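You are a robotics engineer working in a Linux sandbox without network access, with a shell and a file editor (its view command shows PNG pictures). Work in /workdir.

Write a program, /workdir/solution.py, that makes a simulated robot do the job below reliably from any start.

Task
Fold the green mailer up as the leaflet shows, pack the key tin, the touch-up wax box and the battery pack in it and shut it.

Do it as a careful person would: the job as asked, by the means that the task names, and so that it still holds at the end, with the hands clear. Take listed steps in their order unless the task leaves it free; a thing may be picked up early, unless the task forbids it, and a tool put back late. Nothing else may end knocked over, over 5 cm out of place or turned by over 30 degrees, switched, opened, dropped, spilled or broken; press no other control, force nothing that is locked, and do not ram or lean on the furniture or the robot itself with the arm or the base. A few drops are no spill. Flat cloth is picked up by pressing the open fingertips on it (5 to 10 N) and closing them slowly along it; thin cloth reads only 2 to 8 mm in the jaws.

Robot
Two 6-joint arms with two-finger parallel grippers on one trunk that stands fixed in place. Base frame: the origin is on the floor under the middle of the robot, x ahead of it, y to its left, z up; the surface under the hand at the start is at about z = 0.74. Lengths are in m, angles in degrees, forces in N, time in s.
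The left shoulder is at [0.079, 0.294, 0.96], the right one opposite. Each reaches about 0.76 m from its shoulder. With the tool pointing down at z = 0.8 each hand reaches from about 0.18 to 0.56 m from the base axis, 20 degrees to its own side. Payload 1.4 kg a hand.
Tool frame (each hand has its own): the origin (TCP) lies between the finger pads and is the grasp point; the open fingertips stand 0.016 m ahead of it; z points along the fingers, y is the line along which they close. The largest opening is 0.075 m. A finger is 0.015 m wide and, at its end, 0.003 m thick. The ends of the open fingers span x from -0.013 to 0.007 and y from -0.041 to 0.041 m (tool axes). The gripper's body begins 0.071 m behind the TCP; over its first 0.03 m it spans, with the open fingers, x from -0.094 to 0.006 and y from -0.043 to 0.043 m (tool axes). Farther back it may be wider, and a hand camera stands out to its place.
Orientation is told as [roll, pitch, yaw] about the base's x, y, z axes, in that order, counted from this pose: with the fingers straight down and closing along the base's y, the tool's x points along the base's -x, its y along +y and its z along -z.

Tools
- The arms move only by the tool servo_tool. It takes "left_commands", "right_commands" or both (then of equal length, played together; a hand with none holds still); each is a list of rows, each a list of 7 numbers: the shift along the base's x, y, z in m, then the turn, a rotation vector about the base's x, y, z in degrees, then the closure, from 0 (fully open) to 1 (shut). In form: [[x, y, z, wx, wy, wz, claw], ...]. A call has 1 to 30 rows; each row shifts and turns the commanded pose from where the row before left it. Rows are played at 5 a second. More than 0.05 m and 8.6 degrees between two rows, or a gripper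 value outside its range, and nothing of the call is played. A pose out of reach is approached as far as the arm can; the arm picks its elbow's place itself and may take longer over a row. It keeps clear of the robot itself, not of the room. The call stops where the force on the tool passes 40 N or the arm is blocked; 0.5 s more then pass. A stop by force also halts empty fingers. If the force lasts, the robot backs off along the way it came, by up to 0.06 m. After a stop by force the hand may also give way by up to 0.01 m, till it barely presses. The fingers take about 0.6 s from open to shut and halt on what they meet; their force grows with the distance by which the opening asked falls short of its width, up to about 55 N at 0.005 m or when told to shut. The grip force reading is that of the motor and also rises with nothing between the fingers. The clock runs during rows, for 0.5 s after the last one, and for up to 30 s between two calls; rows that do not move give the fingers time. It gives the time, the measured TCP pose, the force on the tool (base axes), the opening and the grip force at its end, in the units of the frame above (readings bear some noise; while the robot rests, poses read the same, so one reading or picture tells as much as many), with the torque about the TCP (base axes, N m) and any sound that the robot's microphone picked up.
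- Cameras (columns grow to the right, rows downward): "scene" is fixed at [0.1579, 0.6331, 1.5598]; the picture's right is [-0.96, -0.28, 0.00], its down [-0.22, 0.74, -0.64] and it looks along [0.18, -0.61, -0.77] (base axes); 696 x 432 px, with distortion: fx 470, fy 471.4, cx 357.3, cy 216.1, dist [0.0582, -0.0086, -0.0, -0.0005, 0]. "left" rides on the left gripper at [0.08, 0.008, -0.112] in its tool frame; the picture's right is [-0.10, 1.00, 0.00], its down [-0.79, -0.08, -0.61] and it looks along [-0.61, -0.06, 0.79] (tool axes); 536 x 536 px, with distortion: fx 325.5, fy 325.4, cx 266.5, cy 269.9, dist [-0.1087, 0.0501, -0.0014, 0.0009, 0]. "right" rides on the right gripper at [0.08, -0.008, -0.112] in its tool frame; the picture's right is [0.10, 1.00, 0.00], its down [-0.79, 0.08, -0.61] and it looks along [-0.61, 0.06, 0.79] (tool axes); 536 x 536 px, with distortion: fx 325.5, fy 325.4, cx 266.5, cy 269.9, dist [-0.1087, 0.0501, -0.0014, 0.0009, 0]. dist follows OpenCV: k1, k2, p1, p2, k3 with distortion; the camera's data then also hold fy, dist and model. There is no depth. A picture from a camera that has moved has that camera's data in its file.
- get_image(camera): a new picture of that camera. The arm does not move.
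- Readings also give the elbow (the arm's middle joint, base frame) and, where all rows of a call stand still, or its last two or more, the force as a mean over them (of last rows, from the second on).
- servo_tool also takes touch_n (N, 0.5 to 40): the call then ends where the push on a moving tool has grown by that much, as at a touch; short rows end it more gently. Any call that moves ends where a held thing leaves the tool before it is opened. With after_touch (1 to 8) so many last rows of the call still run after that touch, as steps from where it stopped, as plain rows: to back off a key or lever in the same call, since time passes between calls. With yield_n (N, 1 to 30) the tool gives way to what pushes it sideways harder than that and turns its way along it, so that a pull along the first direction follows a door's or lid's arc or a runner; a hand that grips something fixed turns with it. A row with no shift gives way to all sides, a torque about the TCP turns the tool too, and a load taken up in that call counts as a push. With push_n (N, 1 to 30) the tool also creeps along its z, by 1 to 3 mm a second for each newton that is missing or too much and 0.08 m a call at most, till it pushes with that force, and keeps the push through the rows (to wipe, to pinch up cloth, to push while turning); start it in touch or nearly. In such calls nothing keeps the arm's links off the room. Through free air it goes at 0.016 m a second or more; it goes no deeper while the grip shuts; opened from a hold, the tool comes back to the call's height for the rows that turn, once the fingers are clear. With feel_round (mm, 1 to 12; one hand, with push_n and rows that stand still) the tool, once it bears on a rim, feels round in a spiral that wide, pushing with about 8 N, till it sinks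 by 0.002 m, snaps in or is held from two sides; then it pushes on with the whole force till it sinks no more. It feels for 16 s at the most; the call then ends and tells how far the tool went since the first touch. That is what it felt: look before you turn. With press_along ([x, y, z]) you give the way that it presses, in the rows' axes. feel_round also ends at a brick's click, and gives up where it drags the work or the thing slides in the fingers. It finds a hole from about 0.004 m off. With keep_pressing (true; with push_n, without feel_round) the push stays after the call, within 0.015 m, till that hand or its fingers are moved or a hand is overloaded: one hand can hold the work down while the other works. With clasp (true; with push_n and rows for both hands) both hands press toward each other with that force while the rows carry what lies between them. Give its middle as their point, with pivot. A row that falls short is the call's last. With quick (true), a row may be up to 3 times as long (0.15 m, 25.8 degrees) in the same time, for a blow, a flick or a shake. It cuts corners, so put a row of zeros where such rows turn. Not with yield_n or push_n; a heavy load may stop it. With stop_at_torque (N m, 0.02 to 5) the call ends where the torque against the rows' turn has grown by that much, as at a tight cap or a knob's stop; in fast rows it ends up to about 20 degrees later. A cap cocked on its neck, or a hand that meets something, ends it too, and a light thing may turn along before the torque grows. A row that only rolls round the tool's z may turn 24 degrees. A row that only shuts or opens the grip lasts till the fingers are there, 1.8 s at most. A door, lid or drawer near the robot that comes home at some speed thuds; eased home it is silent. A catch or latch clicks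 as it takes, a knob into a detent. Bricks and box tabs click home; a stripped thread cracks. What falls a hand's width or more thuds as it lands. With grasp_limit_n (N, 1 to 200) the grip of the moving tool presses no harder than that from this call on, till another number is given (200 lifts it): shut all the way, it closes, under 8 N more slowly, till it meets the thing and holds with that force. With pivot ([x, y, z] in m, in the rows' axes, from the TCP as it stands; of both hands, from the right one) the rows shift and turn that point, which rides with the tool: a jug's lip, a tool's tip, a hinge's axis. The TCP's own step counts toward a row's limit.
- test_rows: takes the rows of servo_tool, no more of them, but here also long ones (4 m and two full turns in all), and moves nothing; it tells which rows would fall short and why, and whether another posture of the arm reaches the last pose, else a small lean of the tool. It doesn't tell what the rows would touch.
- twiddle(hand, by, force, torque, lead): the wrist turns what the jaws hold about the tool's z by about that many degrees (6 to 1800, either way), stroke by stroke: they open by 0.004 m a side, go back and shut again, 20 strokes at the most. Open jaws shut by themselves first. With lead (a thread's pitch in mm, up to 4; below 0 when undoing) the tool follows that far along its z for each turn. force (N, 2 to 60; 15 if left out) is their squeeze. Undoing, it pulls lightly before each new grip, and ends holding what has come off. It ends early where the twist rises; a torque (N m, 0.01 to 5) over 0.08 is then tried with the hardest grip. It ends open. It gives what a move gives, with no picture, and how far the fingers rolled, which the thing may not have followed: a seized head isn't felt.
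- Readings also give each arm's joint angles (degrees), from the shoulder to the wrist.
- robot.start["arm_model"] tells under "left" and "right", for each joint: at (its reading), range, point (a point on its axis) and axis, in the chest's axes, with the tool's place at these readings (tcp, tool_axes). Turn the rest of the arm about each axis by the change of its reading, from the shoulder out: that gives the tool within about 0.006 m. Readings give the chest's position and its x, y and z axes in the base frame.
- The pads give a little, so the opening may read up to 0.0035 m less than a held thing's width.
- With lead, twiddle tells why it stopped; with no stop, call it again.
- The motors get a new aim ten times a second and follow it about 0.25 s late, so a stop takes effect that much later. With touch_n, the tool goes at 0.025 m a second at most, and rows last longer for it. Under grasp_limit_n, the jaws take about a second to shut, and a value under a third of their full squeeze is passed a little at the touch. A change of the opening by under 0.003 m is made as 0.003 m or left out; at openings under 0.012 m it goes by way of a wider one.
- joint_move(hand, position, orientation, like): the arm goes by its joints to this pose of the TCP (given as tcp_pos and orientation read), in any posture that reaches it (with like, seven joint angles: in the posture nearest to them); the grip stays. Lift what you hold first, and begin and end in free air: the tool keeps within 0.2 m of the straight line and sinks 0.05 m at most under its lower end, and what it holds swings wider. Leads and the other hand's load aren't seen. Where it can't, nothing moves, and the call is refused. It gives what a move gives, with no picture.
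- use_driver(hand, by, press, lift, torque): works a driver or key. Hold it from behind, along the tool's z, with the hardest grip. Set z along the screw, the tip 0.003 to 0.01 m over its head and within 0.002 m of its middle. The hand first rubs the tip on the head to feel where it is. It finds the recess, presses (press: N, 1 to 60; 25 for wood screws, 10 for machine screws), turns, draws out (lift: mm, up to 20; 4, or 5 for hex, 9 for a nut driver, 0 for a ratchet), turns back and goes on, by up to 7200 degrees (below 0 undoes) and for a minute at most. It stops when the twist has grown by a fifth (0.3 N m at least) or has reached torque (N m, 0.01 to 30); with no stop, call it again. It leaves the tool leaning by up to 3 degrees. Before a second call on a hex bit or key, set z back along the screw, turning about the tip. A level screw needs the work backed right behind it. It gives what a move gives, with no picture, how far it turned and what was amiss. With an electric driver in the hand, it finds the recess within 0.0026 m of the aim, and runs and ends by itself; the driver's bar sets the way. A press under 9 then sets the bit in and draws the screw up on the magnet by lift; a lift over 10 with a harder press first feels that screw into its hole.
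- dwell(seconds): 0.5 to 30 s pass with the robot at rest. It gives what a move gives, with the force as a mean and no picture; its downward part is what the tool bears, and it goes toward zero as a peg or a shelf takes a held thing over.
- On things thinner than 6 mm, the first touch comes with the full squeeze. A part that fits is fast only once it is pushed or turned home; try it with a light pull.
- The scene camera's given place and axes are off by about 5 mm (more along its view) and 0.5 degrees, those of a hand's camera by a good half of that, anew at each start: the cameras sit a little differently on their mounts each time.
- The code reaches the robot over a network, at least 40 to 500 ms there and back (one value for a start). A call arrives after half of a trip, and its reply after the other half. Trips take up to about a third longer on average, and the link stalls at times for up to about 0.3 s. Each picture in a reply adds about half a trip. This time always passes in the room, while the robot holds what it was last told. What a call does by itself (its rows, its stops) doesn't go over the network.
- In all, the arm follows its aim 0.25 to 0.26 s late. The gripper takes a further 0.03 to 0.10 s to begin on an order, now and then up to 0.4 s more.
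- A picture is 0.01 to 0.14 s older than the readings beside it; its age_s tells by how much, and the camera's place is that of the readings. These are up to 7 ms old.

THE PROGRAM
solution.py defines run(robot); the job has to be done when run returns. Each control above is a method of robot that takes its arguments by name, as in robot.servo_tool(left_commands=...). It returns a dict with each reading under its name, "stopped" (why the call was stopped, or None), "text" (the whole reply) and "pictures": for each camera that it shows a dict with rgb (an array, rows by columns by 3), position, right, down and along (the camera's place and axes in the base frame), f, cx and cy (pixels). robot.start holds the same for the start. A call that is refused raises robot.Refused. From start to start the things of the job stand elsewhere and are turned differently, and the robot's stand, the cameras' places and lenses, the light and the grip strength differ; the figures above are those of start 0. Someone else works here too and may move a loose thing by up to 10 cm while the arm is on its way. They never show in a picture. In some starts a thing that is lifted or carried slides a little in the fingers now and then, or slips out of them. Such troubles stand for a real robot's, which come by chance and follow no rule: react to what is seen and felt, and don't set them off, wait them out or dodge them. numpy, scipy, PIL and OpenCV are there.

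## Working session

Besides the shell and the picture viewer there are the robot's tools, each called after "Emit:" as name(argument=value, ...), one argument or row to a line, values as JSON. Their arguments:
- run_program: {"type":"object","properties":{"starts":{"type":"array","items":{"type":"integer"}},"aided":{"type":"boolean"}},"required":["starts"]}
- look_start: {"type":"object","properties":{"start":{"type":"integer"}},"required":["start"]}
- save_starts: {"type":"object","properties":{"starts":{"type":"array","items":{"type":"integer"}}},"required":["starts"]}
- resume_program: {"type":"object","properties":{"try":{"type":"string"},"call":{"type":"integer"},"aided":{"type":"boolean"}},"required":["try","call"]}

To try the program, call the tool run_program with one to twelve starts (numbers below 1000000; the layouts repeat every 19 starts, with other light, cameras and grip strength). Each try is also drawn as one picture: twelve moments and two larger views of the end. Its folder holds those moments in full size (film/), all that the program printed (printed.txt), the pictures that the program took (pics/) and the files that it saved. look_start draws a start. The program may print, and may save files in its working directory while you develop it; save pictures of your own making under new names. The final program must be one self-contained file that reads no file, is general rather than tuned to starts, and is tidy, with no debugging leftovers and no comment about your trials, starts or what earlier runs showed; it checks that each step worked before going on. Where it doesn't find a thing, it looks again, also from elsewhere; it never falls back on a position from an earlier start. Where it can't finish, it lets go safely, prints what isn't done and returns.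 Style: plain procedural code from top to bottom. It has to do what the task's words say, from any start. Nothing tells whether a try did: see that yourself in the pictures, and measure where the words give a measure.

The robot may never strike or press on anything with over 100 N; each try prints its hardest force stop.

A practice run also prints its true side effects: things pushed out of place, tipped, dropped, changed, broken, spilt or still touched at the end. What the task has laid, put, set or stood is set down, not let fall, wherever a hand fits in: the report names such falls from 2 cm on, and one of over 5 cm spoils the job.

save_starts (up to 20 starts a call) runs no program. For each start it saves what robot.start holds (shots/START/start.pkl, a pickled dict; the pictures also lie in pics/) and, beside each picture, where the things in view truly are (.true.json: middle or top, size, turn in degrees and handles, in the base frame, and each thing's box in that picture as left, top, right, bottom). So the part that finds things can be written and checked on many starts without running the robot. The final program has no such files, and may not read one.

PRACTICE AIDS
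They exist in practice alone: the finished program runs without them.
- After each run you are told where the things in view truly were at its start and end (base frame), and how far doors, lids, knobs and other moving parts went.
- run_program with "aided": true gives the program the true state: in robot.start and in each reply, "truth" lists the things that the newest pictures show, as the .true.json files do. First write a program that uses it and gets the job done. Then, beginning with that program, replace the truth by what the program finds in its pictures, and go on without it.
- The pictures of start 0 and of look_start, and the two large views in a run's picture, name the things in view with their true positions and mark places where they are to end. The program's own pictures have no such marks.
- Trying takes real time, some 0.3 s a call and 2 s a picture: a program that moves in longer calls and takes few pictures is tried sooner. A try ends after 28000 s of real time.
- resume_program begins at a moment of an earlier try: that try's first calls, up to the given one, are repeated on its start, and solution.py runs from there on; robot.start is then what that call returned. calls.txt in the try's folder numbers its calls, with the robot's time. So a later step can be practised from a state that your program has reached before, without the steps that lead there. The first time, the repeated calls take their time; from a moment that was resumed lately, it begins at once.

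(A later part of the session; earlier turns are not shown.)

Emit:
run_program(
  starts=[212,213,214,215,216,217,218,219,220,221,222,223],
)

```text
start 212: the program ran to its end; ended at 950 s after 489 calls; force stops 3, the hardest at 43 N; side effects: none; picture: runs/078_start212/film.png
truly, at the start (base frame, m): green mailer middle [0.325, -0.006, 0.741], turned -79.0 degrees; key tin middle [0.537, 0.262, 0.748], turned -125.0 degrees; green mailer inside top [0.329, -0.005, 0.743], turned -79.0 degrees; touch-up wax box middle [0.478, -0.2, 0.748], turned 99.0 degrees; battery pack middle [0.559, -0.153, 0.749], turned -157.0 degrees; green mailer left outer wall middle [0.3, 0.122, 0.741], turned to -0.0 degrees (shut 90.0, open 0.0); green mailer left wall top middle [0.294, 0.156, 0.741], turned to 0.0 degrees (shut 90.0, open 0.0); green mailer left back ear middle [0.39, 0.13, 0.741], turned to 0.0 degrees (shut 90.0, open 0.0); green mailer left front ear middle [0.215, 0.096, 0.741], turned to -0.0 degrees (shut 90.0, open 0.0); green mailer left inner wall middle [0.287, 0.19, 0.741], turned to 0.0 degrees (shut 90.0, open 0.0); green mailer back wall middle [0.414, 0.011, 0.741], turned to -0.0 degrees (shut 90.0, open 0.0); green mailer front wall middle [0.236, -0.023, 0.741], turned to 0.0 degrees (shut 90.0, open 0.0); green mailer left lid wing middle [0.481, 0.136, 0.741], turned to 0.0 degrees (shut 90.0, open 0.0); green mailer lid middle [0.501, 0.028, 0.741], turned to -0.0 degrees (shut 90.0, open 0.0); green mailer right outer wall middle [0.349, -0.133, 0.741], turned to -0.0 degrees (shut 90.0, open 0.0); green mailer right back ear middle [0.435, -0.108, 0.741], turned to 0.0 degrees (shut 90.0, open 0.0)
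truly, at the end (base frame, m): green mailer middle [0.39, 0.02, 0.741], turned -89.0 degrees; green mailer right wall top middle [0.392, -0.075, 0.805], turned to 78.7 degrees (shut 90.0, open 0.0); green mailer left wall top middle [0.388, 0.115, 0.805], turned to 83.8 degrees (shut 90.0, open 0.0); green mailer right lid wing middle [0.393, -0.063, 0.779], turned to 100.0 degrees (shut 90.0, open 0.0); green mailer right front ear middle [0.359, -0.076, 0.772], turned to 89.5 degrees (shut 90.0, open 0.0); green mailer right inner wall middle [0.392, -0.071, 0.775], turned to 100.5 degrees (shut 90.0, open 0.0); green mailer left front ear middle [0.355, 0.115, 0.772], turned to 89.5 degrees (shut 90.0, open 0.0); green mailer left lid wing middle [0.389, 0.102, 0.779], turned to 103.0 degrees (shut 90.0, open 0.0); green mailer right outer wall middle [0.392, -0.078, 0.773], turned to 89.7 degrees (shut 90.0, open 0.0); green mailer left inner wall middle [0.388, 0.112, 0.774], turned to 95.5 degrees (shut 90.0, open 0.0); green mailer left outer wall middle [0.388, 0.119, 0.773], turned to 89.6 degrees (shut 90.0, open 0.0); green mailer lid middle [0.391, 0.02, 0.802], turned to 91.5 degrees (shut 90.0, open 0.0); green mailer front wall middle [0.331, 0.019, 0.773], turned to 89.3 degrees (shut 90.0, open 0.0); green mailer tuck flap middle [0.334, 0.019, 0.772], turned to 88.1 degrees (shut 90.0, open 0.0); green mailer back wall middle [0.449, 0.022, 0.773], turned to 90.8 degrees (shut 90.0, open 0.0)
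truly, parts that move: green mailer left outer wall turns from 90 (shut) to 0 (open) degrees: -0 at the start, -0.6 to 90.6 on the way, 89.6 at the end; green mailer left wall top turns from 90 (shut) to 0 (open) degrees: 0 at the start, -1 to 85.1 on the way, 83.8 at the end; green mailer left back ear turns from 90 (shut) to 0 (open) degrees: 0 at the start, -26.4 to 163.8 on the way, 89.5 at the end; green mailer left front ear turns from 90 (shut) to 0 (open) degrees: -0 at the start, -78.9 to 166.3 on the way, 89.5 at the end; green mailer left inner wall turns from 90 (shut) to 0 (open) degrees: 0 at the start, 0 to 136.6 on the way, 95.5 at the end; green mailer back wall turns from 90 (shut) to 0 (open) degrees: -0 at the start, -0.4 to 149.1 on the way, 90.8 at the end; green mailer front wall turns from 90 (shut) to 0 (open) degrees: 0 at the start, 0 to 162 on the way, 89.3 at the end; green mailer left lid wing turns from 90 (shut) to 0 (open) degrees: 0 at the start, 0 to 172 on the way, 103 at the end
The mailer is folded, packed and shut.

start 213: the program ran to its end; ended at 822 s after 498 calls; force stops 5, the hardest at 44 N; side effects: none; picture: runs/078_start213/film.png
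truly, at the start (base frame, m): green mailer middle [0.251, -0.054, 0.741], turned -76.0 degrees; key tin middle [0.389, 0.256, 0.748], turned -6.0 degrees; green mailer inside top [0.255, -0.053, 0.743], turned -76.0 degrees; touch-up wax box middle [0.561, -0.239, 0.748], turned -22.0 degrees; battery pack middle [0.558, -0.108, 0.749], turned 126.0 degrees; green mailer left back ear middle [0.308, 0.085, 0.741], turned to 0.0 degrees (shut 90.0, open 0.0); green mailer left lid wing middle [0.399, 0.097, 0.741], turned to 0.0 degrees (shut 90.0, open 0.0); green mailer left outer wall middle [0.219, 0.072, 0.741], turned to -0.0 degrees (shut 90.0, open 0.0); green mailer left wall top middle [0.211, 0.106, 0.741], turned to 0.0 degrees (shut 90.0, open 0.0); green mailer right outer wall middle [0.283, -0.18, 0.741], turned to -0.0 degrees (shut 90.0, open 0.0); green mailer back wall middle [0.339, -0.032, 0.741], turned to -0.0 degrees (shut 90.0, open 0.0); green mailer left inner wall middle [0.202, 0.139, 0.741], turned to 0.0 degrees (shut 90.0, open 0.0); green mailer right back ear middle [0.367, -0.15, 0.741], turned to 0.0 degrees (shut 90.0, open 0.0); green mailer right wall top middle [0.291, -0.214, 0.741], turned to 0.0 degrees (shut 90.0, open 0.0); green mailer lid middle [0.425, -0.011, 0.741], turned to -0.0 degrees (shut 90.0, open 0.0); green mailer right inner wall middle [0.3, -0.247, 0.741], turned to 0.0 degrees (shut 90.0, open 0.0)
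truly, at the end (base frame, m): green mailer left wall top middle [0.384, 0.084, 0.805], turned to 79.0 degrees (shut 90.0, open 0.0); green mailer right wall top middle [0.397, -0.106, 0.805], turned to 79.6 degrees (shut 90.0, open 0.0); green mailer left lid wing middle [0.386, 0.071, 0.779], turned to 103.2 degrees (shut 90.0, open 0.0); green mailer left inner wall middle [0.384, 0.08, 0.775], turned to 100.3 degrees (shut 90.0, open 0.0); green mailer left outer wall middle [0.384, 0.087, 0.773], turned to 89.7 degrees (shut 90.0, open 0.0); green mailer right front ear middle [0.364, -0.108, 0.772], turned to 89.5 degrees (shut 90.0, open 0.0); green mailer right lid wing middle [0.397, -0.094, 0.779], turned to 99.1 degrees (shut 90.0, open 0.0); green mailer right inner wall middle [0.397, -0.102, 0.775], turned to 99.6 degrees (shut 90.0, open 0.0); green mailer right outer wall middle [0.397, -0.109, 0.773], turned to 89.6 degrees (shut 90.0, open 0.0); green mailer lid middle [0.391, -0.011, 0.802], turned to 91.5 degrees (shut 90.0, open 0.0); green mailer front wall middle [0.331, -0.015, 0.773], turned to 89.5 degrees (shut 90.0, open 0.0); green mailer tuck flap middle [0.334, -0.015, 0.772], turned to 88.1 degrees (shut 90.0, open 0.0); green mailer back wall middle [0.449, -0.007, 0.773], turned to 90.8 degrees (shut 90.0, open 0.0); leaflet middle [0.724, 0.01, 0.873], turned -90.0 degrees
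truly, parts that move: green mailer left back ear turns from 90 (shut) to 0 (open) degrees: 0 at the start, -14.8 to 170.7 on the way, 89.5 at the end; green mailer left lid wing turns from 90 (shut) to 0 (open) degrees: 0 at the start, 0 to 172 on the way, 103.2 at the end; green mailer left outer wall turns from 90 (shut) to 0 (open) degrees: -0 at the start, -0.1 to 90.5 on the way, 89.7 at the end; green mailer left wall top turns from 90 (shut) to 0 (open) degrees: 0 at the start, -1.1 to 81.4 on the way, 79 at the end; green mailer right outer wall turns from 90 (shut) to 0 (open) degrees: -0 at the start, -0.1 to 90.6 on the way, 89.6 at the end; green mailer back wall turns from 90 (shut) to 0 (open) degrees: -0 at the start, -0.5 to 143.1 on the way, 90.8 at the end; green mailer left inner wall turns from 90 (shut) to 0 (open) degrees: 0 at the start, 0 to 136.7 on the way, 100.3 at the end; green mailer right back ear turns from 90 (shut) to 0 (open) degrees: 0 at the start, -14.8 to 135.3 on the way, 89.5 at the end
raising the front wall: a hand was stopped on its way
raising the front wall: a hand was stopped on its way
The mailer is folded, packed and shut.

start 214: the program ran to its end; ended at 864 s after 480 calls; force stops 1, the hardest at 43 N; side effects: none; picture: runs/078_start214/film.png
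truly, at the start (base frame, m): green mailer middle [0.338, -0.061, 0.741], turned -76.0 degrees; key tin middle [0.561, 0.175, 0.748], turned -81.0 degrees; green mailer inside top [0.342, -0.06, 0.743], turned -76.0 degrees; touch-up wax box middle [0.254, -0.253, 0.748], turned 150.0 degrees; battery pack middle [0.581, -0.269, 0.749], turned -49.0 degrees; green mailer left outer wall middle [0.306, 0.065, 0.741], turned to -0.0 degrees (shut 90.0, open 0.0); green mailer left front ear middle [0.221, 0.035, 0.741], turned to -0.0 degrees (shut 90.0, open 0.0); green mailer left wall top middle [0.297, 0.099, 0.741], turned to 0.0 degrees (shut 90.0, open 0.0); green mailer left inner wall middle [0.289, 0.132, 0.741], turned to 0.0 degrees (shut 90.0, open 0.0); green mailer front wall middle [0.25, -0.083, 0.741], turned to 0.0 degrees (shut 90.0, open 0.0); green mailer left back ear middle [0.394, 0.079, 0.741], turned to 0.0 degrees (shut 90.0, open 0.0); green mailer right front ear middle [0.281, -0.2, 0.741], turned to -0.0 degrees (shut 90.0, open 0.0); green mailer right wall top middle [0.378, -0.221, 0.741], turned to 0.0 degrees (shut 90.0, open 0.0); green mailer right inner wall middle [0.387, -0.254, 0.741], turned to 0.0 degrees (shut 90.0, open 0.0); green mailer right outer wall middle [0.37, -0.187, 0.741], turned to -0.0 degrees (shut 90.0, open 0.0); green mailer back wall middle [0.426, -0.038, 0.741], turned to -0.0 degrees (shut 90.0, open 0.0)
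truly, at the end (base frame, m): green mailer left wall top middle [0.394, 0.122, 0.805], turned to 88.2 degrees (shut 90.0, open 0.0); green mailer right wall top middle [0.388, -0.068, 0.805], turned to 86.7 degrees (shut 90.0, open 0.0); green mailer left front ear middle [0.361, 0.123, 0.772], turned to 89.5 degrees (shut 90.0, open 0.0); green mailer left lid wing middle [0.395, 0.109, 0.779], turned to 103.0 degrees (shut 90.0, open 0.0); green mailer right lid wing middle [0.389, -0.056, 0.779], turned to 98.9 degrees (shut 90.0, open 0.0); green mailer left outer wall middle [0.394, 0.126, 0.773], turned to 89.6 degrees (shut 90.0, open 0.0); green mailer left inner wall middle [0.394, 0.119, 0.774], turned to 91.2 degrees (shut 90.0, open 0.0); green mailer right outer wall middle [0.388, -0.071, 0.773], turned to 89.6 degrees (shut 90.0, open 0.0); green mailer right inner wall middle [0.388, -0.064, 0.774], turned to 92.6 degrees (shut 90.0, open 0.0); green mailer lid middle [0.392, 0.027, 0.802], turned to 91.5 degrees (shut 90.0, open 0.0); green mailer front wall middle [0.332, 0.029, 0.773], turned to 89.3 degrees (shut 90.0, open 0.0); green mailer tuck flap middle [0.335, 0.029, 0.772], turned to 88.1 degrees (shut 90.0, open 0.0); green mailer back wall middle [0.45, 0.025, 0.773], turned to 90.8 degrees (shut 90.0, open 0.0)
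truly, parts that move: green mailer left outer wall turns from 90 (shut) to 0 (open) degrees: -0 at the start, -3.9 to 90.6 on the way, 89.6 at the end; green mailer left front ear turns from 90 (shut) to 0 (open) degrees: -0 at the start, -72.3 to 165.1 on the way, 89.5 at the end; green mailer left wall top turns from 90 (shut) to 0 (open) degrees: 0 at the start, -0.4 to 90.3 on the way, 88.2 at the end; green mailer left inner wall turns from 90 (shut) to 0 (open) degrees: 0 at the start, 0 to 136.8 on the way, 91.2 at the end; green mailer front wall turns from 90 (shut) to 0 (open) degrees: 0 at the start, 0 to 159.5 on the way, 89.3 at the end; green mailer left back ear turns from 90 (shut) to 0 (open) degrees: 0 at the start, -19 to 161 on the way, 89.5 at the end; green mailer right front ear turns from 90 (shut) to 0 (open) degrees: -0 at the start, -71 to 152 on the way, 89.5 at the end; green mailer right wall top turns from 90 (shut) to 0 (open) degrees: 0 at the start, 0 to 90.5 on the way, 86.7 at the end
The mailer is folded, packed and shut.

start 215: the program ran to its end; ended at 749 s after 451 calls; force stops 0; side effects: none; picture: runs/078_start215/film.png
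truly, at the start (base frame, m): green mailer middle [0.41, 0.034, 0.741], turned -88.0 degrees; key tin middle [0.649, 0.24, 0.748], turned -57.0 degrees; green mailer inside top [0.414, 0.034, 0.743], turned -88.0 degrees; touch-up wax box middle [0.601, -0.185, 0.748], turned -5.0 degrees; battery pack middle [0.487, -0.248, 0.749], turned 87.0 degrees; green mailer right inner wall middle [0.417, -0.165, 0.741], turned to 0.0 degrees (shut 90.0, open 0.0); green mailer right wall top middle [0.415, -0.131, 0.741], turned to 0.0 degrees (shut 90.0, open 0.0); green mailer right front ear middle [0.325, -0.09, 0.741], turned to -0.0 degrees (shut 90.0, open 0.0); green mailer right outer wall middle [0.414, -0.096, 0.741], turned to -0.0 degrees (shut 90.0, open 0.0); green mailer left front ear middle [0.317, 0.152, 0.741], turned to -0.0 degrees (shut 90.0, open 0.0); green mailer left outer wall middle [0.406, 0.164, 0.741], turned to -0.0 degrees (shut 90.0, open 0.0); green mailer front wall middle [0.32, 0.031, 0.741], turned to 0.0 degrees (shut 90.0, open 0.0); green mailer right back ear middle [0.503, -0.084, 0.741], turned to 0.0 degrees (shut 90.0, open 0.0); green mailer left wall top middle [0.405, 0.199, 0.741], turned to 0.0 degrees (shut 90.0, open 0.0); green mailer left inner wall middle [0.404, 0.233, 0.741], turned to 0.0 degrees (shut 90.0, open 0.0); green mailer left back ear middle [0.495, 0.158, 0.741], turned to 0.0 degrees (shut 90.0, open 0.0)
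truly, at the end (base frame, m): green mailer middle [0.36, 0.02, 0.741], turned -91.0 degrees; green mailer left wall top middle [0.361, 0.115, 0.805], turned to 79.9 degrees (shut 90.0, open 0.0); green mailer right wall top middle [0.358, -0.075, 0.805], turned to 87.3 degrees (shut 90.0, open 0.0); green mailer left front ear middle [0.328, 0.116, 0.772], turned to 89.5 degrees (shut 90.0, open 0.0); green mailer left lid wing middle [0.362, 0.102, 0.779], turned to 103.0 degrees (shut 90.0, open 0.0); green mailer left inner wall middle [0.361, 0.111, 0.775], turned to 99.4 degrees (shut 90.0, open 0.0); green mailer left outer wall middle [0.361, 0.118, 0.773], turned to 89.6 degrees (shut 90.0, open 0.0); green mailer right lid wing middle [0.359, -0.063, 0.779], turned to 99.2 degrees (shut 90.0, open 0.0); green mailer right front ear middle [0.325, -0.075, 0.772], turned to 89.5 degrees (shut 90.0, open 0.0); green mailer right outer wall middle [0.358, -0.079, 0.773], turned to 89.6 degrees (shut 90.0, open 0.0); green mailer right inner wall middle [0.358, -0.072, 0.774], turned to 92.0 degrees (shut 90.0, open 0.0); green mailer lid middle [0.36, 0.02, 0.802], turned to 91.5 degrees (shut 90.0, open 0.0); green mailer front wall middle [0.3, 0.021, 0.773], turned to 89.3 degrees (shut 90.0, open 0.0); green mailer tuck flap middle [0.303, 0.021, 0.772], turned to 88.1 degrees (shut 90.0, open 0.0); green mailer back wall middle [0.418, 0.019, 0.773], turned to 90.8 degrees (shut 90.0, open 0.0)
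truly, parts that move: green mailer right inner wall turns from 90 (shut) to 0 (open) degrees: 0 at the start, 0 to 134.1 on the way, 92 at the end; green mailer right wall top turns from 90 (shut) to 0 (open) degrees: 0 at the start, 0 to 90.3 on the way, 87.3 at the end; green mailer right front ear turns from 90 (shut) to 0 (open) degrees: -0 at the start, -66.6 to 149.3 on the way, 89.5 at the end; green mailer right outer wall turns from 90 (shut) to 0 (open) degrees: -0 at the start, -0.5 to 90.5 on the way, 89.6 at the end; green mailer left front ear turns from 90 (shut) to 0 (open) degrees: -0 at the start, -66.6 to 166.6 on the way, 89.5 at the end; green mailer left outer wall turns from 90 (shut) to 0 (open) degrees: -0 at the start, -0.6 to 90.6 on the way, 89.6 at the end; green mailer front wall turns from 90 (shut) to 0 (open) degrees: 0 at the start, 0 to 157.9 on the way, 89.3 at the end; green mailer right back ear turns from 90 (shut) to 0 (open) degrees: 0 at the start, -25.7 to 137.9 on the way, 89.5 at the end
packing the key tin: the key tin is not where it was
The mailer is folded, packed and shut.

start 216: the program ran to its end; ended at 884 s after 491 calls; force stops 4, the hardest at 46 N; side effects: none; picture: runs/078_start216/film.png
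truly, at the start (base frame, m): green mailer middle [0.284, -0.075, 0.741], turned -84.0 degrees; key tin middle [0.444, 0.263, 0.748], turned -27.0 degrees; green mailer inside top [0.288, -0.075, 0.743], turned -84.0 degrees; touch-up wax box middle [0.458, -0.329, 0.748], turned -148.0 degrees; battery pack middle [0.281, -0.386, 0.749], turned 176.0 degrees; green mailer left outer wall middle [0.27, 0.054, 0.741], turned to -0.0 degrees (shut 90.0, open 0.0); green mailer left wall top middle [0.267, 0.089, 0.741], turned to 0.0 degrees (shut 90.0, open 0.0); green mailer left front ear middle [0.183, 0.036, 0.741], turned to -0.0 degrees (shut 90.0, open 0.0); green mailer left back ear middle [0.36, 0.055, 0.741], turned to 0.0 degrees (shut 90.0, open 0.0); green mailer left inner wall middle [0.263, 0.123, 0.741], turned to 0.0 degrees (shut 90.0, open 0.0); green mailer front wall middle [0.194, -0.085, 0.741], turned to 0.0 degrees (shut 90.0, open 0.0); green mailer back wall middle [0.374, -0.066, 0.741], turned to -0.0 degrees (shut 90.0, open 0.0); green mailer left lid wing middle [0.451, 0.053, 0.741], turned to 0.0 degrees (shut 90.0, open 0.0); green mailer right wall top middle [0.301, -0.239, 0.741], turned to 0.0 degrees (shut 90.0, open 0.0); green mailer right inner wall middle [0.305, -0.273, 0.741], turned to 0.0 degrees (shut 90.0, open 0.0); green mailer right outer wall middle [0.297, -0.205, 0.741], turned to -0.0 degrees (shut 90.0, open 0.0)
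truly, at the end (base frame, m): green mailer middle [0.381, 0.002, 0.741], turned -91.0 degrees; green mailer right wall top middle [0.38, -0.093, 0.805], turned to 82.0 degrees (shut 90.0, open 0.0); green mailer left wall top middle [0.383, 0.097, 0.805], turned to 89.6 degrees (shut 90.0, open 0.0); green mailer right lid wing middle [0.381, -0.081, 0.779], turned to 99.5 degrees (shut 90.0, open 0.0); green mailer right inner wall middle [0.38, -0.09, 0.774], turned to 97.2 degrees (shut 90.0, open 0.0); green mailer right outer wall middle [0.38, -0.097, 0.773], turned to 89.6 degrees (shut 90.0, open 0.0); green mailer left front ear middle [0.349, 0.097, 0.772], turned to 89.5 degrees (shut 90.0, open 0.0); green mailer left lid wing middle [0.383, 0.083, 0.779], turned to 103.0 degrees (shut 90.0, open 0.0); green mailer left outer wall middle [0.383, 0.1, 0.773], turned to 89.6 degrees (shut 90.0, open 0.0); green mailer left inner wall middle [0.382, 0.093, 0.774], turned to 89.7 degrees (shut 90.0, open 0.0); green mailer lid middle [0.382, 0.002, 0.802], turned to 91.5 degrees (shut 90.0, open 0.0); green mailer front wall middle [0.322, 0.002, 0.773], turned to 89.3 degrees (shut 90.0, open 0.0); green mailer tuck flap middle [0.325, 0.002, 0.772], turned to 88.1 degrees (shut 90.0, open 0.0); green mailer back wall middle [0.44, 0.001, 0.773], turned to 90.8 degrees (shut 90.0, open 0.0); leaflet middle [0.71, -0.03, 0.873], turned -89.0 degrees
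truly, parts that move: green mailer left outer wall turns from 90 (shut) to 0 (open) degrees: -0 at the start, -0.2 to 90.5 on the way, 89.6 at the end; green mailer left wall top turns from 90 (shut) to 0 (open) degrees: 0 at the start, -1 to 90.4 on the way, 89.6 at the end; green mailer left front ear turns from 90 (shut) to 0 (open) degrees: -0 at the start, -74.2 to 166.2 on the way, 89.5 at the end; green mailer left back ear turns from 90 (shut) to 0 (open) degrees: 0 at the start, -26.7 to 160.1 on the way, 89.5 at the end; green mailer left inner wall turns from 90 (shut) to 0 (open) degrees: 0 at the start, 0 to 137.4 on the way, 89.7 at the end; green mailer front wall turns from 90 (shut) to 0 (open) degrees: 0 at the start, 0 to 160.1 on the way, 89.3 at the end; green mailer back wall turns from 90 (shut) to 0 (open) degrees: -0 at the start, -2.9 to 149.1 on the way, 90.8 at the end; green mailer left lid wing turns from 90 (shut) to 0 (open) degrees: 0 at the start, 0 to 172 on the way, 103 at the end
The mailer is folded, packed and shut.

start 217: the program ran to its end; ended at 852 s after 521 calls; force stops 3, the hardest at 44 N; side effects: none; picture: runs/078_start217/film.png
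truly, at the start (base frame, m): green mailer middle [0.35, 0.072, 0.741], turned -79.0 degrees; key tin middle [0.437, 0.3, 0.748], turned 98.0 degrees; green mailer inside top [0.354, 0.073, 0.743], turned -79.0 degrees; touch-up wax box middle [0.473, -0.161, 0.748], turned 15.0 degrees; battery pack middle [0.489, -0.242, 0.749], turned 154.0 degrees; green mailer left outer wall middle [0.325, 0.199, 0.741], turned to -0.0 degrees (shut 90.0, open 0.0); green mailer left wall top middle [0.318, 0.233, 0.741], turned to 0.0 degrees (shut 90.0, open 0.0); green mailer left back ear middle [0.414, 0.208, 0.741], turned to 0.0 degrees (shut 90.0, open 0.0); green mailer left inner wall middle [0.311, 0.267, 0.741], turned to 0.0 degrees (shut 90.0, open 0.0); green mailer left front ear middle [0.239, 0.173, 0.741], turned to -0.0 degrees (shut 90.0, open 0.0); green mailer left lid wing middle [0.505, 0.215, 0.741], turned to 0.0 degrees (shut 90.0, open 0.0); green mailer back wall middle [0.439, 0.09, 0.741], turned to -0.0 degrees (shut 90.0, open 0.0); green mailer front wall middle [0.262, 0.054, 0.741], turned to 0.0 degrees (shut 90.0, open 0.0); green mailer lid middle [0.526, 0.107, 0.741], turned to -0.0 degrees (shut 90.0, open 0.0); green mailer tuck flap middle [0.61, 0.124, 0.741], turned to -0.0 degrees (shut 90.0, open 0.0); green mailer right back ear middle [0.461, -0.03, 0.741], turned to 0.0 degrees (shut 90.0, open 0.0)
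truly, at the end (base frame, m): green mailer middle [0.444, -0.016, 0.741], turned -81.0 degrees; key tin middle [0.429, 0.032, 0.751], turned 9.0 degrees; touch-up wax box middle [0.455, -0.069, 0.751], turned 8.0 degrees; battery pack middle [0.451, -0.019, 0.752], turned -172.0 degrees; green mailer tuck flap middle [0.385, -0.025, 0.875], turned to 42.4 degrees (shut 90.0, open 0.0); green mailer left lid wing middle [0.43, 0.064, 0.824], turned to 103.0 degrees (shut 90.0, open 0.0); green mailer right lid wing middle [0.454, -0.099, 0.823], turned to 99.6 degrees (shut 90.0, open 0.0); green mailer left wall top middle [0.429, 0.078, 0.805], turned to 84.0 degrees (shut 90.0, open 0.0); green mailer right wall top middle [0.458, -0.11, 0.804], turned to 91.6 degrees (shut 90.0, open 0.0); green mailer lid middle [0.457, -0.014, 0.841], turned to 49.7 degrees (shut 90.0, open 0.0); green mailer left outer wall middle [0.429, 0.081, 0.773], turned to 89.6 degrees (shut 90.0, open 0.0); green mailer left inner wall middle [0.43, 0.074, 0.774], turned to 95.3 degrees (shut 90.0, open 0.0); green mailer right outer wall middle [0.458, -0.114, 0.773], turned to 89.6 degrees (shut 90.0, open 0.0); green mailer right inner wall middle [0.457, -0.107, 0.773], turned to 87.7 degrees (shut 90.0, open 0.0); green mailer front wall middle [0.386, -0.025, 0.773], turned to 90.7 degrees (shut 90.0, open 0.0); green mailer back wall middle [0.501, -0.007, 0.773], turned to 91.2 degrees (shut 90.0, open 0.0)
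truly, parts that move: green mailer left outer wall turns from 90 (shut) to 0 (open) degrees: -0 at the start, -0.2 to 90.6 on the way, 89.6 at the end; green mailer left wall top turns from 90 (shut) to 0 (open) degrees: 0 at the start, -1 to 84.9 on the way, 84 at the end; green mailer left back ear turns from 90 (shut) to 0 (open) degrees: 0 at the start, -22.6 to 166.1 on the way, 89.5 at the end; green mailer left inner wall turns from 90 (shut) to 0 (open) degrees: 0 at the start, 0 to 131.1 on the way, 95.3 at the end; green mailer left front ear turns from 90 (shut) to 0 (open) degrees: -0 at the start, -78.3 to 155.8 on the way, 89.5 at the end; green mailer left lid wing turns from 90 (shut) to 0 (open) degrees: 0 at the start, 0 to 172 on the way, 103 at the end; green mailer back wall turns from 90 (shut) to 0 (open) degrees: -0 at the start, -0.7 to 147.9 on the way, 91.2 at the end; green mailer front wall turns from 90 (shut) to 0 (open) degrees: 0 at the start, 0 to 161.4 on the way, 90.7 at the end
making room for the blank: the key tin is not where it was
tucking the flap in: a place is out of the right hand's reach
tucking the flap in: a place is out of the right hand's reach
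tucking the flap in: a place is out of the right hand's reach
Not done: tucking the flap in, and what comes after it.

start 218: the program ran to its end; ended at 433 s after 254 calls; force stops 2, the hardest at 44 N; side effects: none; picture: runs/078_start218/film.png
truly, at the start (base frame, m): green mailer middle [0.359, -0.065, 0.741], turned -111.0 degrees; key tin middle [0.607, 0.198, 0.748], turned -10.0 degrees; green mailer inside top [0.362, -0.066, 0.743], turned -111.0 degrees; touch-up wax box middle [0.598, -0.312, 0.748], turned -135.0 degrees; battery pack middle [0.377, -0.333, 0.749], turned -64.0 degrees; green mailer right inner wall middle [0.287, -0.251, 0.741], turned to 0.0 degrees (shut 90.0, open 0.0); green mailer right wall top middle [0.299, -0.219, 0.741], turned to 0.0 degrees (shut 90.0, open 0.0); green mailer front wall middle [0.275, -0.032, 0.741], turned to 0.0 degrees (shut 90.0, open 0.0); green mailer left front ear middle [0.319, 0.08, 0.741], turned to -0.0 degrees (shut 90.0, open 0.0); green mailer right outer wall middle [0.312, -0.186, 0.741], turned to -0.0 degrees (shut 90.0, open 0.0); green mailer right back ear middle [0.398, -0.21, 0.741], turned to 0.0 degrees (shut 90.0, open 0.0); green mailer right front ear middle [0.232, -0.146, 0.741], turned to -0.0 degrees (shut 90.0, open 0.0); green mailer left outer wall middle [0.406, 0.056, 0.741], turned to -0.0 degrees (shut 90.0, open 0.0); green mailer left wall top middle [0.418, 0.089, 0.741], turned to 0.0 degrees (shut 90.0, open 0.0); green mailer right lid wing middle [0.487, -0.233, 0.741], turned to 0.0 degrees (shut 90.0, open 0.0); green mailer left inner wall middle [0.431, 0.121, 0.741], turned to 0.0 degrees (shut 90.0, open 0.0)
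truly, at the end (base frame, m): green mailer middle [0.208, 0.027, 0.741], turned -102.0 degrees; key tin middle [0.607, 0.198, 0.748], turned -10.0 degrees; green mailer inside top [0.212, 0.026, 0.743], turned -102.0 degrees; touch-up wax box middle [0.598, -0.312, 0.748], turned -135.0 degrees; battery pack middle [0.377, -0.333, 0.749], turned -64.0 degrees; green mailer left lid wing middle [0.289, 0.122, 0.86], turned to 1.2 degrees (shut 90.0, open 0.0); green mailer tuck flap middle [0.249, 0.018, 0.942], turned to -0.0 degrees (shut 90.0, open 0.0); green mailer right lid wing middle [0.247, -0.094, 0.86], turned to -6.0 degrees (shut 90.0, open 0.0); green mailer lid middle [0.267, 0.014, 0.859], turned to 25.5 degrees (shut 90.0, open 0.0); green mailer left back ear middle [0.299, 0.131, 0.77], turned to -4.1 degrees (shut 90.0, open 0.0); green mailer right back ear middle [0.249, -0.106, 0.77], turned to -4.1 degrees (shut 90.0, open 0.0); green mailer left inner wall middle [0.248, 0.217, 0.757], turned to 29.6 degrees (shut 90.0, open 0.0); green mailer back wall middle [0.272, 0.013, 0.772], turned to 77.0 degrees (shut 90.0, open 0.0); green mailer left outer wall middle [0.235, 0.154, 0.742], turned to 0.0 degrees (shut 90.0, open 0.0); green mailer left wall top middle [0.242, 0.188, 0.742], turned to 1.0 degrees (shut 90.0, open 0.0); green mailer right outer wall middle [0.181, -0.101, 0.742], turned to 0.0 degrees (shut 90.0, open 0.0)
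truly, parts that move: green mailer right inner wall turns from 90 (shut) to 0 (open) degrees: 0 at the start, -0.1 to 61.2 on the way, 26.4 at the end; green mailer right wall top turns from 90 (shut) to 0 (open) degrees: 0 at the start, 0 to 6.1 on the way, 0 at the end; green mailer front wall turns from 90 (shut) to 0 (open) degrees: 0 at the start, 0 to 81 on the way, 38.7 at the end; green mailer left front ear turns from 90 (shut) to 0 (open) degrees: -0 at the start, -0 to 1.4 on the way, 0.8 at the end; green mailer right outer wall turns from 90 (shut) to 0 (open) degrees: -0 at the start, -0.2 to 0.2 on the way, 0 at the end; green mailer right back ear turns from 90 (shut) to 0 (open) degrees: 0 at the start, -16.1 to 0.1 on the way, -4.1 at the end; green mailer right front ear turns from 90 (shut) to 0 (open) degrees: -0 at the start, -0 to 1.4 on the way, 1.4 at the end; green mailer left outer wall turns from 90 (shut) to 0 (open) degrees: -0 at the start, -0.1 to 7.8 on the way, 0 at the end
raising the back wall: a hand was stopped on its way
raising the front wall: the mailer is not where it was
raising the front wall: the mailer is not where it was
raising the front wall: the mailer is not where it was
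raising the front wall: the mailer is not where it was
raising the front wall: the mailer is not where it was
Not done: raising the front wall, and what comes after it.

start 219: the program ran to its end; ended at 761 s after 465 calls; force stops 1, the hardest at 42 N; side effects: none; picture: runs/078_start219/film.png
truly, at the start (base frame, m): green mailer middle [0.248, -0.031, 0.741], turned -77.0 degrees; key tin middle [0.493, 0.276, 0.748], turned 50.0 degrees; green mailer inside top [0.252, -0.03, 0.743], turned -77.0 degrees; touch-up wax box middle [0.393, -0.243, 0.748], turned -107.0 degrees; battery pack middle [0.555, -0.208, 0.749], turned 45.0 degrees; green mailer left back ear middle [0.308, 0.108, 0.741], turned to 0.0 degrees (shut 90.0, open 0.0); green mailer left lid wing middle [0.399, 0.118, 0.741], turned to 0.0 degrees (shut 90.0, open 0.0); green mailer left outer wall middle [0.219, 0.096, 0.741], turned to -0.0 degrees (shut 90.0, open 0.0); green mailer left wall top middle [0.211, 0.13, 0.741], turned to 0.0 degrees (shut 90.0, open 0.0); green mailer left inner wall middle [0.203, 0.163, 0.741], turned to 0.0 degrees (shut 90.0, open 0.0); green mailer back wall middle [0.337, -0.01, 0.741], turned to -0.0 degrees (shut 90.0, open 0.0); green mailer lid middle [0.423, 0.01, 0.741], turned to -0.0 degrees (shut 90.0, open 0.0); green mailer tuck flap middle [0.506, 0.029, 0.741], turned to -0.0 degrees (shut 90.0, open 0.0); green mailer front wall middle [0.16, -0.051, 0.741], turned to 0.0 degrees (shut 90.0, open 0.0); green mailer right back ear middle [0.363, -0.129, 0.741], turned to 0.0 degrees (shut 90.0, open 0.0); green mailer right lid wing middle [0.449, -0.097, 0.741], turned to 0.0 degrees (shut 90.0, open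 0.0)
truly, at the end (base frame, m): green mailer middle [0.395, -0.004, 0.741], turned -88.0 degrees; green mailer right wall top middle [0.398, -0.099, 0.805], turned to 78.9 degrees (shut 90.0, open 0.0); green mailer left wall top middle [0.392, 0.091, 0.805], turned to 88.4 degrees (shut 90.0, open 0.0); green mailer right front ear middle [0.365, -0.1, 0.772], turned to 89.5 degrees (shut 90.0, open 0.0); green mailer right lid wing middle [0.398, -0.087, 0.779], turned to 99.2 degrees (shut 90.0, open 0.0); green mailer left lid wing middle [0.393, 0.078, 0.779], turned to 103.0 degrees (shut 90.0, open 0.0); green mailer left front ear middle [0.359, 0.09, 0.772], turned to 89.5 degrees (shut 90.0, open 0.0); green mailer right inner wall middle [0.398, -0.095, 0.775], turned to 100.4 degrees (shut 90.0, open 0.0); green mailer right outer wall middle [0.398, -0.102, 0.773], turned to 89.7 degrees (shut 90.0, open 0.0); green mailer left outer wall middle [0.392, 0.095, 0.773], turned to 89.6 degrees (shut 90.0, open 0.0); green mailer left inner wall middle [0.392, 0.088, 0.774], turned to 90.9 degrees (shut 90.0, open 0.0); green mailer lid middle [0.395, -0.004, 0.802], turned to 91.5 degrees (shut 90.0, open 0.0); green mailer front wall middle [0.335, -0.006, 0.773], turned to 89.3 degrees (shut 90.0, open 0.0); green mailer tuck flap middle [0.339, -0.006, 0.772], turned to 88.1 degrees (shut 90.0, open 0.0); green mailer back wall middle [0.453, -0.002, 0.773], turned to 90.8 degrees (shut 90.0, open 0.0); leaflet middle [0.712, 0.034, 0.873], turned -90.0 degrees
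truly, parts that move: green mailer left back ear turns from 90 (shut) to 0 (open) degrees: 0 at the start, -14.2 to 166.8 on the way, 89.5 at the end; green mailer left lid wing turns from 90 (shut) to 0 (open) degrees: 0 at the start, 0 to 172 on the way, 103 at the end; green mailer left outer wall turns from 90 (shut) to 0 (open) degrees: -0 at the start, -0.1 to 90.6 on the way, 89.6 at the end; green mailer left wall top turns from 90 (shut) to 0 (open) degrees: 0 at the start, -0.7 to 89.5 on the way, 88.4 at the end; green mailer left inner wall turns from 90 (shut) to 0 (open) degrees: 0 at the start, 0 to 137.2 on the way, 90.9 at the end; green mailer back wall turns from 90 (shut) to 0 (open) degrees: -0 at the start, -1.4 to 142.8 on the way, 90.8 at the end; green mailer lid turns from 90 (shut) to 0 (open) degrees: -0 at the start, -1.3 to 91.5 on the way, 91.5 at the end; green mailer tuck flap turns from 90 (shut) to 0 (open) degrees: -0 at the start, -0.2 to 115.2 on the way, 88.1 at the end
making room for the blank: the touch-up wax box is not where it was
The mailer is folded, packed and shut.

start 220: the program ran to its end; ended at 778 s after 455 calls; force stops 2, the hardest at 45 N; side effects: none; picture: runs/078_start220/film.png
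truly, at the start (base frame, m): green mailer middle [0.28, -0.023, 0.741], turned -67.0 degrees; key tin middle [0.53, 0.272, 0.748], turned 130.0 degrees; green mailer inside top [0.284, -0.021, 0.743], turned -67.0 degrees; touch-up wax box middle [0.592, -0.139, 0.748], turned 19.0 degrees; battery pack middle [0.508, -0.135, 0.749], turned 75.0 degrees; green mailer right wall top middle [0.345, -0.174, 0.741], turned to 0.0 degrees (shut 90.0, open 0.0); green mailer right inner wall middle [0.358, -0.206, 0.741], turned to 0.0 degrees (shut 90.0, open 0.0); green mailer right outer wall middle [0.331, -0.142, 0.741], turned to -0.0 degrees (shut 90.0, open 0.0); green mailer left lid wing middle [0.403, 0.149, 0.741], turned to 0.0 degrees (shut 90.0, open 0.0); green mailer left back ear middle [0.315, 0.124, 0.741], turned to 0.0 degrees (shut 90.0, open 0.0); green mailer right back ear middle [0.41, -0.099, 0.741], turned to 0.0 degrees (shut 90.0, open 0.0); green mailer right front ear middle [0.246, -0.169, 0.741], turned to -0.0 degrees (shut 90.0, open 0.0); green mailer left wall top middle [0.215, 0.129, 0.741], turned to 0.0 degrees (shut 90.0, open 0.0); green mailer left outer wall middle [0.229, 0.097, 0.741], turned to -0.0 degrees (shut 90.0, open 0.0); green mailer left inner wall middle [0.202, 0.16, 0.741], turned to 0.0 degrees (shut 90.0, open 0.0); green mailer lid middle [0.445, 0.048, 0.741], turned to -0.0 degrees (shut 90.0, open 0.0)
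truly, at the end (base frame, m): green mailer left wall top middle [0.38, 0.093, 0.805], turned to 86.7 degrees (shut 90.0, open 0.0); green mailer right wall top middle [0.388, -0.097, 0.805], turned to 81.5 degrees (shut 90.0, open 0.0); green mailer left lid wing middle [0.382, 0.08, 0.779], turned to 102.9 degrees (shut 90.0, open 0.0); green mailer left front ear middle [0.347, 0.092, 0.772], turned to 89.5 degrees (shut 90.0, open 0.0); green mailer right lid wing middle [0.389, -0.085, 0.779], turned to 99.6 degrees (shut 90.0, open 0.0); green mailer left outer wall middle [0.38, 0.097, 0.773], turned to 89.6 degrees (shut 90.0, open 0.0); green mailer left inner wall middle [0.38, 0.09, 0.774], turned to 92.7 degrees (shut 90.0, open 0.0); green mailer right inner wall middle [0.388, -0.093, 0.775], turned to 97.8 degrees (shut 90.0, open 0.0); green mailer right outer wall middle [0.388, -0.1, 0.773], turned to 89.6 degrees (shut 90.0, open 0.0); green mailer lid middle [0.385, -0.002, 0.802], turned to 91.5 degrees (shut 90.0, open 0.0); green mailer front wall middle [0.325, -0.004, 0.773], turned to 89.3 degrees (shut 90.0, open 0.0); green mailer tuck flap middle [0.328, -0.004, 0.772], turned to 88.1 degrees (shut 90.0, open 0.0); green mailer back wall middle [0.443, 0.001, 0.773], turned to 90.8 degrees (shut 90.0, open 0.0); leaflet middle [0.709, 0.122, 0.873], turned -92.0 degrees
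truly, parts that move: green mailer right wall top turns from 90 (shut) to 0 (open) degrees: 0 at the start, 0 to 84.4 on the way, 81.5 at the end; green mailer right inner wall turns from 90 (shut) to 0 (open) degrees: 0 at the start, 0 to 134.4 on the way, 97.8 at the end; green mailer right outer wall turns from 90 (shut) to 0 (open) degrees: -0 at the start, -0.4 to 90.5 on the way, 89.6 at the end; green mailer left lid wing turns from 90 (shut) to 0 (open) degrees: 0 at the start, 0 to 172 on the way, 102.9 at the end; green mailer left back ear turns from 90 (shut) to 0 (open) degrees: 0 at the start, -17.6 to 164.9 on the way, 89.5 at the end; green mailer right back ear turns from 90 (shut) to 0 (open) degrees: 0 at the start, -17.6 to 136.8 on the way, 89.5 at the end; green mailer right front ear turns from 90 (shut) to 0 (open) degrees: -0 at the start, -69.2 to 151.3 on the way, 89.5 at the end; green mailer left wall top turns from 90 (shut) to 0 (open) degrees: 0 at the start, -1.2 to 88.8 on the way, 86.7 at the end
The mailer is folded, packed and shut.

start 221: the program ran to its end; ended at 837 s after 507 calls; force stops 2, the hardest at 44 N; side effects: none; picture: runs/078_start221/film.png
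truly, at the start (base frame, m): green mailer middle [0.429, -0.018, 0.741], turned -75.0 degrees; key tin middle [0.425, 0.297, 0.748], turned 59.0 degrees; green mailer inside top [0.433, -0.017, 0.743], turned -75.0 degrees; touch-up wax box middle [0.636, -0.228, 0.748], turned 6.0 degrees; battery pack middle [0.34, -0.29, 0.749], turned -138.0 degrees; green mailer left front ear middle [0.311, 0.076, 0.741], turned to -0.0 degrees (shut 90.0, open 0.0); green mailer left outer wall middle [0.395, 0.108, 0.741], turned to -0.0 degrees (shut 90.0, open 0.0); green mailer left wall top middle [0.385, 0.141, 0.741], turned to -0.0 degrees (shut 90.0, open 0.0); green mailer right front ear middle [0.375, -0.158, 0.741], turned to -0.0 degrees (shut 90.0, open 0.0); green mailer left inner wall middle [0.376, 0.174, 0.741], turned to 0.0 degrees (shut 90.0, open 0.0); green mailer front wall middle [0.342, -0.042, 0.741], turned to 0.0 degrees (shut 90.0, open 0.0); green mailer right outer wall middle [0.464, -0.143, 0.741], turned to 0.0 degrees (shut 90.0, open 0.0); green mailer left back ear middle [0.483, 0.123, 0.741], turned to 0.0 degrees (shut 90.0, open 0.0); green mailer right wall top middle [0.473, -0.177, 0.741], turned to 0.0 degrees (shut 90.0, open 0.0); green mailer right inner wall middle [0.482, -0.21, 0.741], turned to 0.0 degrees (shut 90.0, open 0.0); green mailer back wall middle [0.517, 0.006, 0.741], turned to 0.0 degrees (shut 90.0, open 0.0)
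truly, at the end (base frame, m): green mailer middle [0.441, 0.037, 0.741], turned -96.0 degrees; key tin middle [0.436, 0.083, 0.751], turned -1.0 degrees; green mailer inside top [0.445, 0.037, 0.743], turned -96.0 degrees; touch-up wax box middle [0.435, -0.015, 0.751], turned -5.0 degrees; battery pack middle [0.442, 0.031, 0.752], turned 179.0 degrees; green mailer tuck flap middle [0.382, 0.043, 0.876], turned to 43.0 degrees (shut 90.0, open 0.0); green mailer right lid wing middle [0.43, -0.046, 0.824], turned to 99.0 degrees (shut 90.0, open 0.0); green mailer left lid wing middle [0.448, 0.119, 0.824], turned to 103.0 degrees (shut 90.0, open 0.0); green mailer right wall top middle [0.431, -0.058, 0.805], turned to 77.2 degrees (shut 90.0, open 0.0); green mailer left wall top middle [0.451, 0.132, 0.805], turned to 82.4 degrees (shut 90.0, open 0.0); green mailer lid middle [0.454, 0.036, 0.841], turned to 49.3 degrees (shut 90.0, open 0.0); green mailer right inner wall middle [0.431, -0.054, 0.775], turned to 102.0 degrees (shut 90.0, open 0.0); green mailer right outer wall middle [0.43, -0.061, 0.773], turned to 89.7 degrees (shut 90.0, open 0.0); green mailer left inner wall middle [0.45, 0.128, 0.774], turned to 96.8 degrees (shut 90.0, open 0.0); green mailer left outer wall middle [0.451, 0.135, 0.773], turned to 89.6 degrees (shut 90.0, open 0.0); green mailer front wall middle [0.382, 0.043, 0.773], turned to 90.4 degrees (shut 90.0, open 0.0)
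truly, parts that move: green mailer left front ear turns from 90 (shut) to 0 (open) degrees: -0 at the start, -78 to 166.8 on the way, 89.5 at the end; green mailer left outer wall turns from 90 (shut) to 0 (open) degrees: -0 at the start, -0.2 to 90.5 on the way, 89.6 at the end; green mailer left wall top turns from 90 (shut) to 0 (open) degrees: -0 at the start, -0.9 to 83.2 on the way, 82.4 at the end; green mailer right front ear turns from 90 (shut) to 0 (open) degrees: -0 at the start, -77.1 to 155.6 on the way, 89.5 at the end; green mailer left inner wall turns from 90 (shut) to 0 (open) degrees: 0 at the start, 0 to 133 on the way, 96.8 at the end; green mailer front wall turns from 90 (shut) to 0 (open) degrees: 0 at the start, 0 to 161.3 on the way, 90.4 at the end; green mailer right outer wall turns from 90 (shut) to 0 (open) degrees: 0 at the start, -0.1 to 92.1 on the way, 89.7 at the end; green mailer left back ear turns from 90 (shut) to 0 (open) degrees: 0 at the start, -17.6 to 161.9 on the way, 89.5 at the end
packing the key tin: the key tin is not where it was
tucking the flap in: a place is out of the left hand's reach
tucking the flap in: a place is out of the left hand's reach
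tucking the flap in: a place is out of the left hand's reach
Not done: tucking the flap in, and what comes after it.

start 222: the program ran to its end; ended at 844 s after 471 calls; force stops 1, the hardest at 47 N; side effects: none; picture: runs/078_start222/film.png
truly, at the start (base frame, m): green mailer middle [0.474, 0.061, 0.741], turned -125.0 degrees; key tin middle [0.701, 0.202, 0.748], turned -72.0 degrees; green mailer inside top [0.477, 0.058, 0.743], turned -125.0 degrees; touch-up wax box middle [0.633, -0.235, 0.748], turned 163.0 degrees; battery pack middle [0.516, -0.231, 0.749], turned 73.0 degrees; green mailer front wall middle [0.4, 0.113, 0.741], turned to 0.0 degrees (shut 90.0, open 0.0); green mailer right front ear middle [0.331, 0.013, 0.741], turned to -0.0 degrees (shut 90.0, open 0.0); green mailer left front ear middle [0.471, 0.211, 0.741], turned to -0.0 degrees (shut 90.0, open 0.0); green mailer right outer wall middle [0.399, -0.046, 0.741], turned to -0.0 degrees (shut 90.0, open 0.0); green mailer right wall top middle [0.379, -0.074, 0.741], turned to 0.0 degrees (shut 90.0, open 0.0); green mailer left outer wall middle [0.549, 0.167, 0.741], turned to -0.0 degrees (shut 90.0, open 0.0); green mailer right inner wall middle [0.359, -0.102, 0.741], turned to 0.0 degrees (shut 90.0, open 0.0); green mailer left wall top middle [0.569, 0.195, 0.741], turned to 0.0 degrees (shut 90.0, open 0.0); green mailer back wall middle [0.548, 0.008, 0.741], turned to -0.0 degrees (shut 90.0, open 0.0); green mailer right back ear middle [0.477, -0.09, 0.741], turned to 0.0 degrees (shut 90.0, open 0.0); green mailer left inner wall middle [0.589, 0.223, 0.741], turned to 0.0 degrees (shut 90.0, open 0.0)
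truly, at the end (base frame, m): green mailer middle [0.397, 0.006, 0.741], turned -92.0 degrees; green mailer right wall top middle [0.393, -0.089, 0.805], turned to 86.9 degrees (shut 90.0, open 0.0); green mailer left wall top middle [0.4, 0.101, 0.805], turned to 85.6 degrees (shut 90.0, open 0.0); green mailer right front ear middle [0.36, -0.088, 0.772], turned to 89.5 degrees (shut 90.0, open 0.0); green mailer left front ear middle [0.367, 0.102, 0.772], turned to 89.5 degrees (shut 90.0, open 0.0); green mailer right lid wing middle [0.395, -0.076, 0.779], turned to 102.2 degrees (shut 90.0, open 0.0); green mailer left lid wing middle [0.4, 0.088, 0.779], turned to 102.9 degrees (shut 90.0, open 0.0); green mailer right outer wall middle [0.393, -0.093, 0.773], turned to 89.6 degrees (shut 90.0, open 0.0); green mailer right inner wall middle [0.393, -0.085, 0.774], turned to 92.5 degrees (shut 90.0, open 0.0); green mailer left outer wall middle [0.4, 0.104, 0.773], turned to 89.6 degrees (shut 90.0, open 0.0); green mailer left inner wall middle [0.4, 0.097, 0.774], turned to 93.7 degrees (shut 90.0, open 0.0); green mailer lid middle [0.397, 0.006, 0.802], turned to 91.5 degrees (shut 90.0, open 0.0); green mailer front wall middle [0.337, 0.008, 0.773], turned to 89.2 degrees (shut 90.0, open 0.0); green mailer tuck flap middle [0.34, 0.008, 0.772], turned to 88.1 degrees (shut 90.0, open 0.0); green mailer back wall middle [0.455, 0.004, 0.773], turned to 90.8 degrees (shut 90.0, open 0.0); hammer arrester middle [0.42, 0.514, 0.779], turned -90.0 degrees
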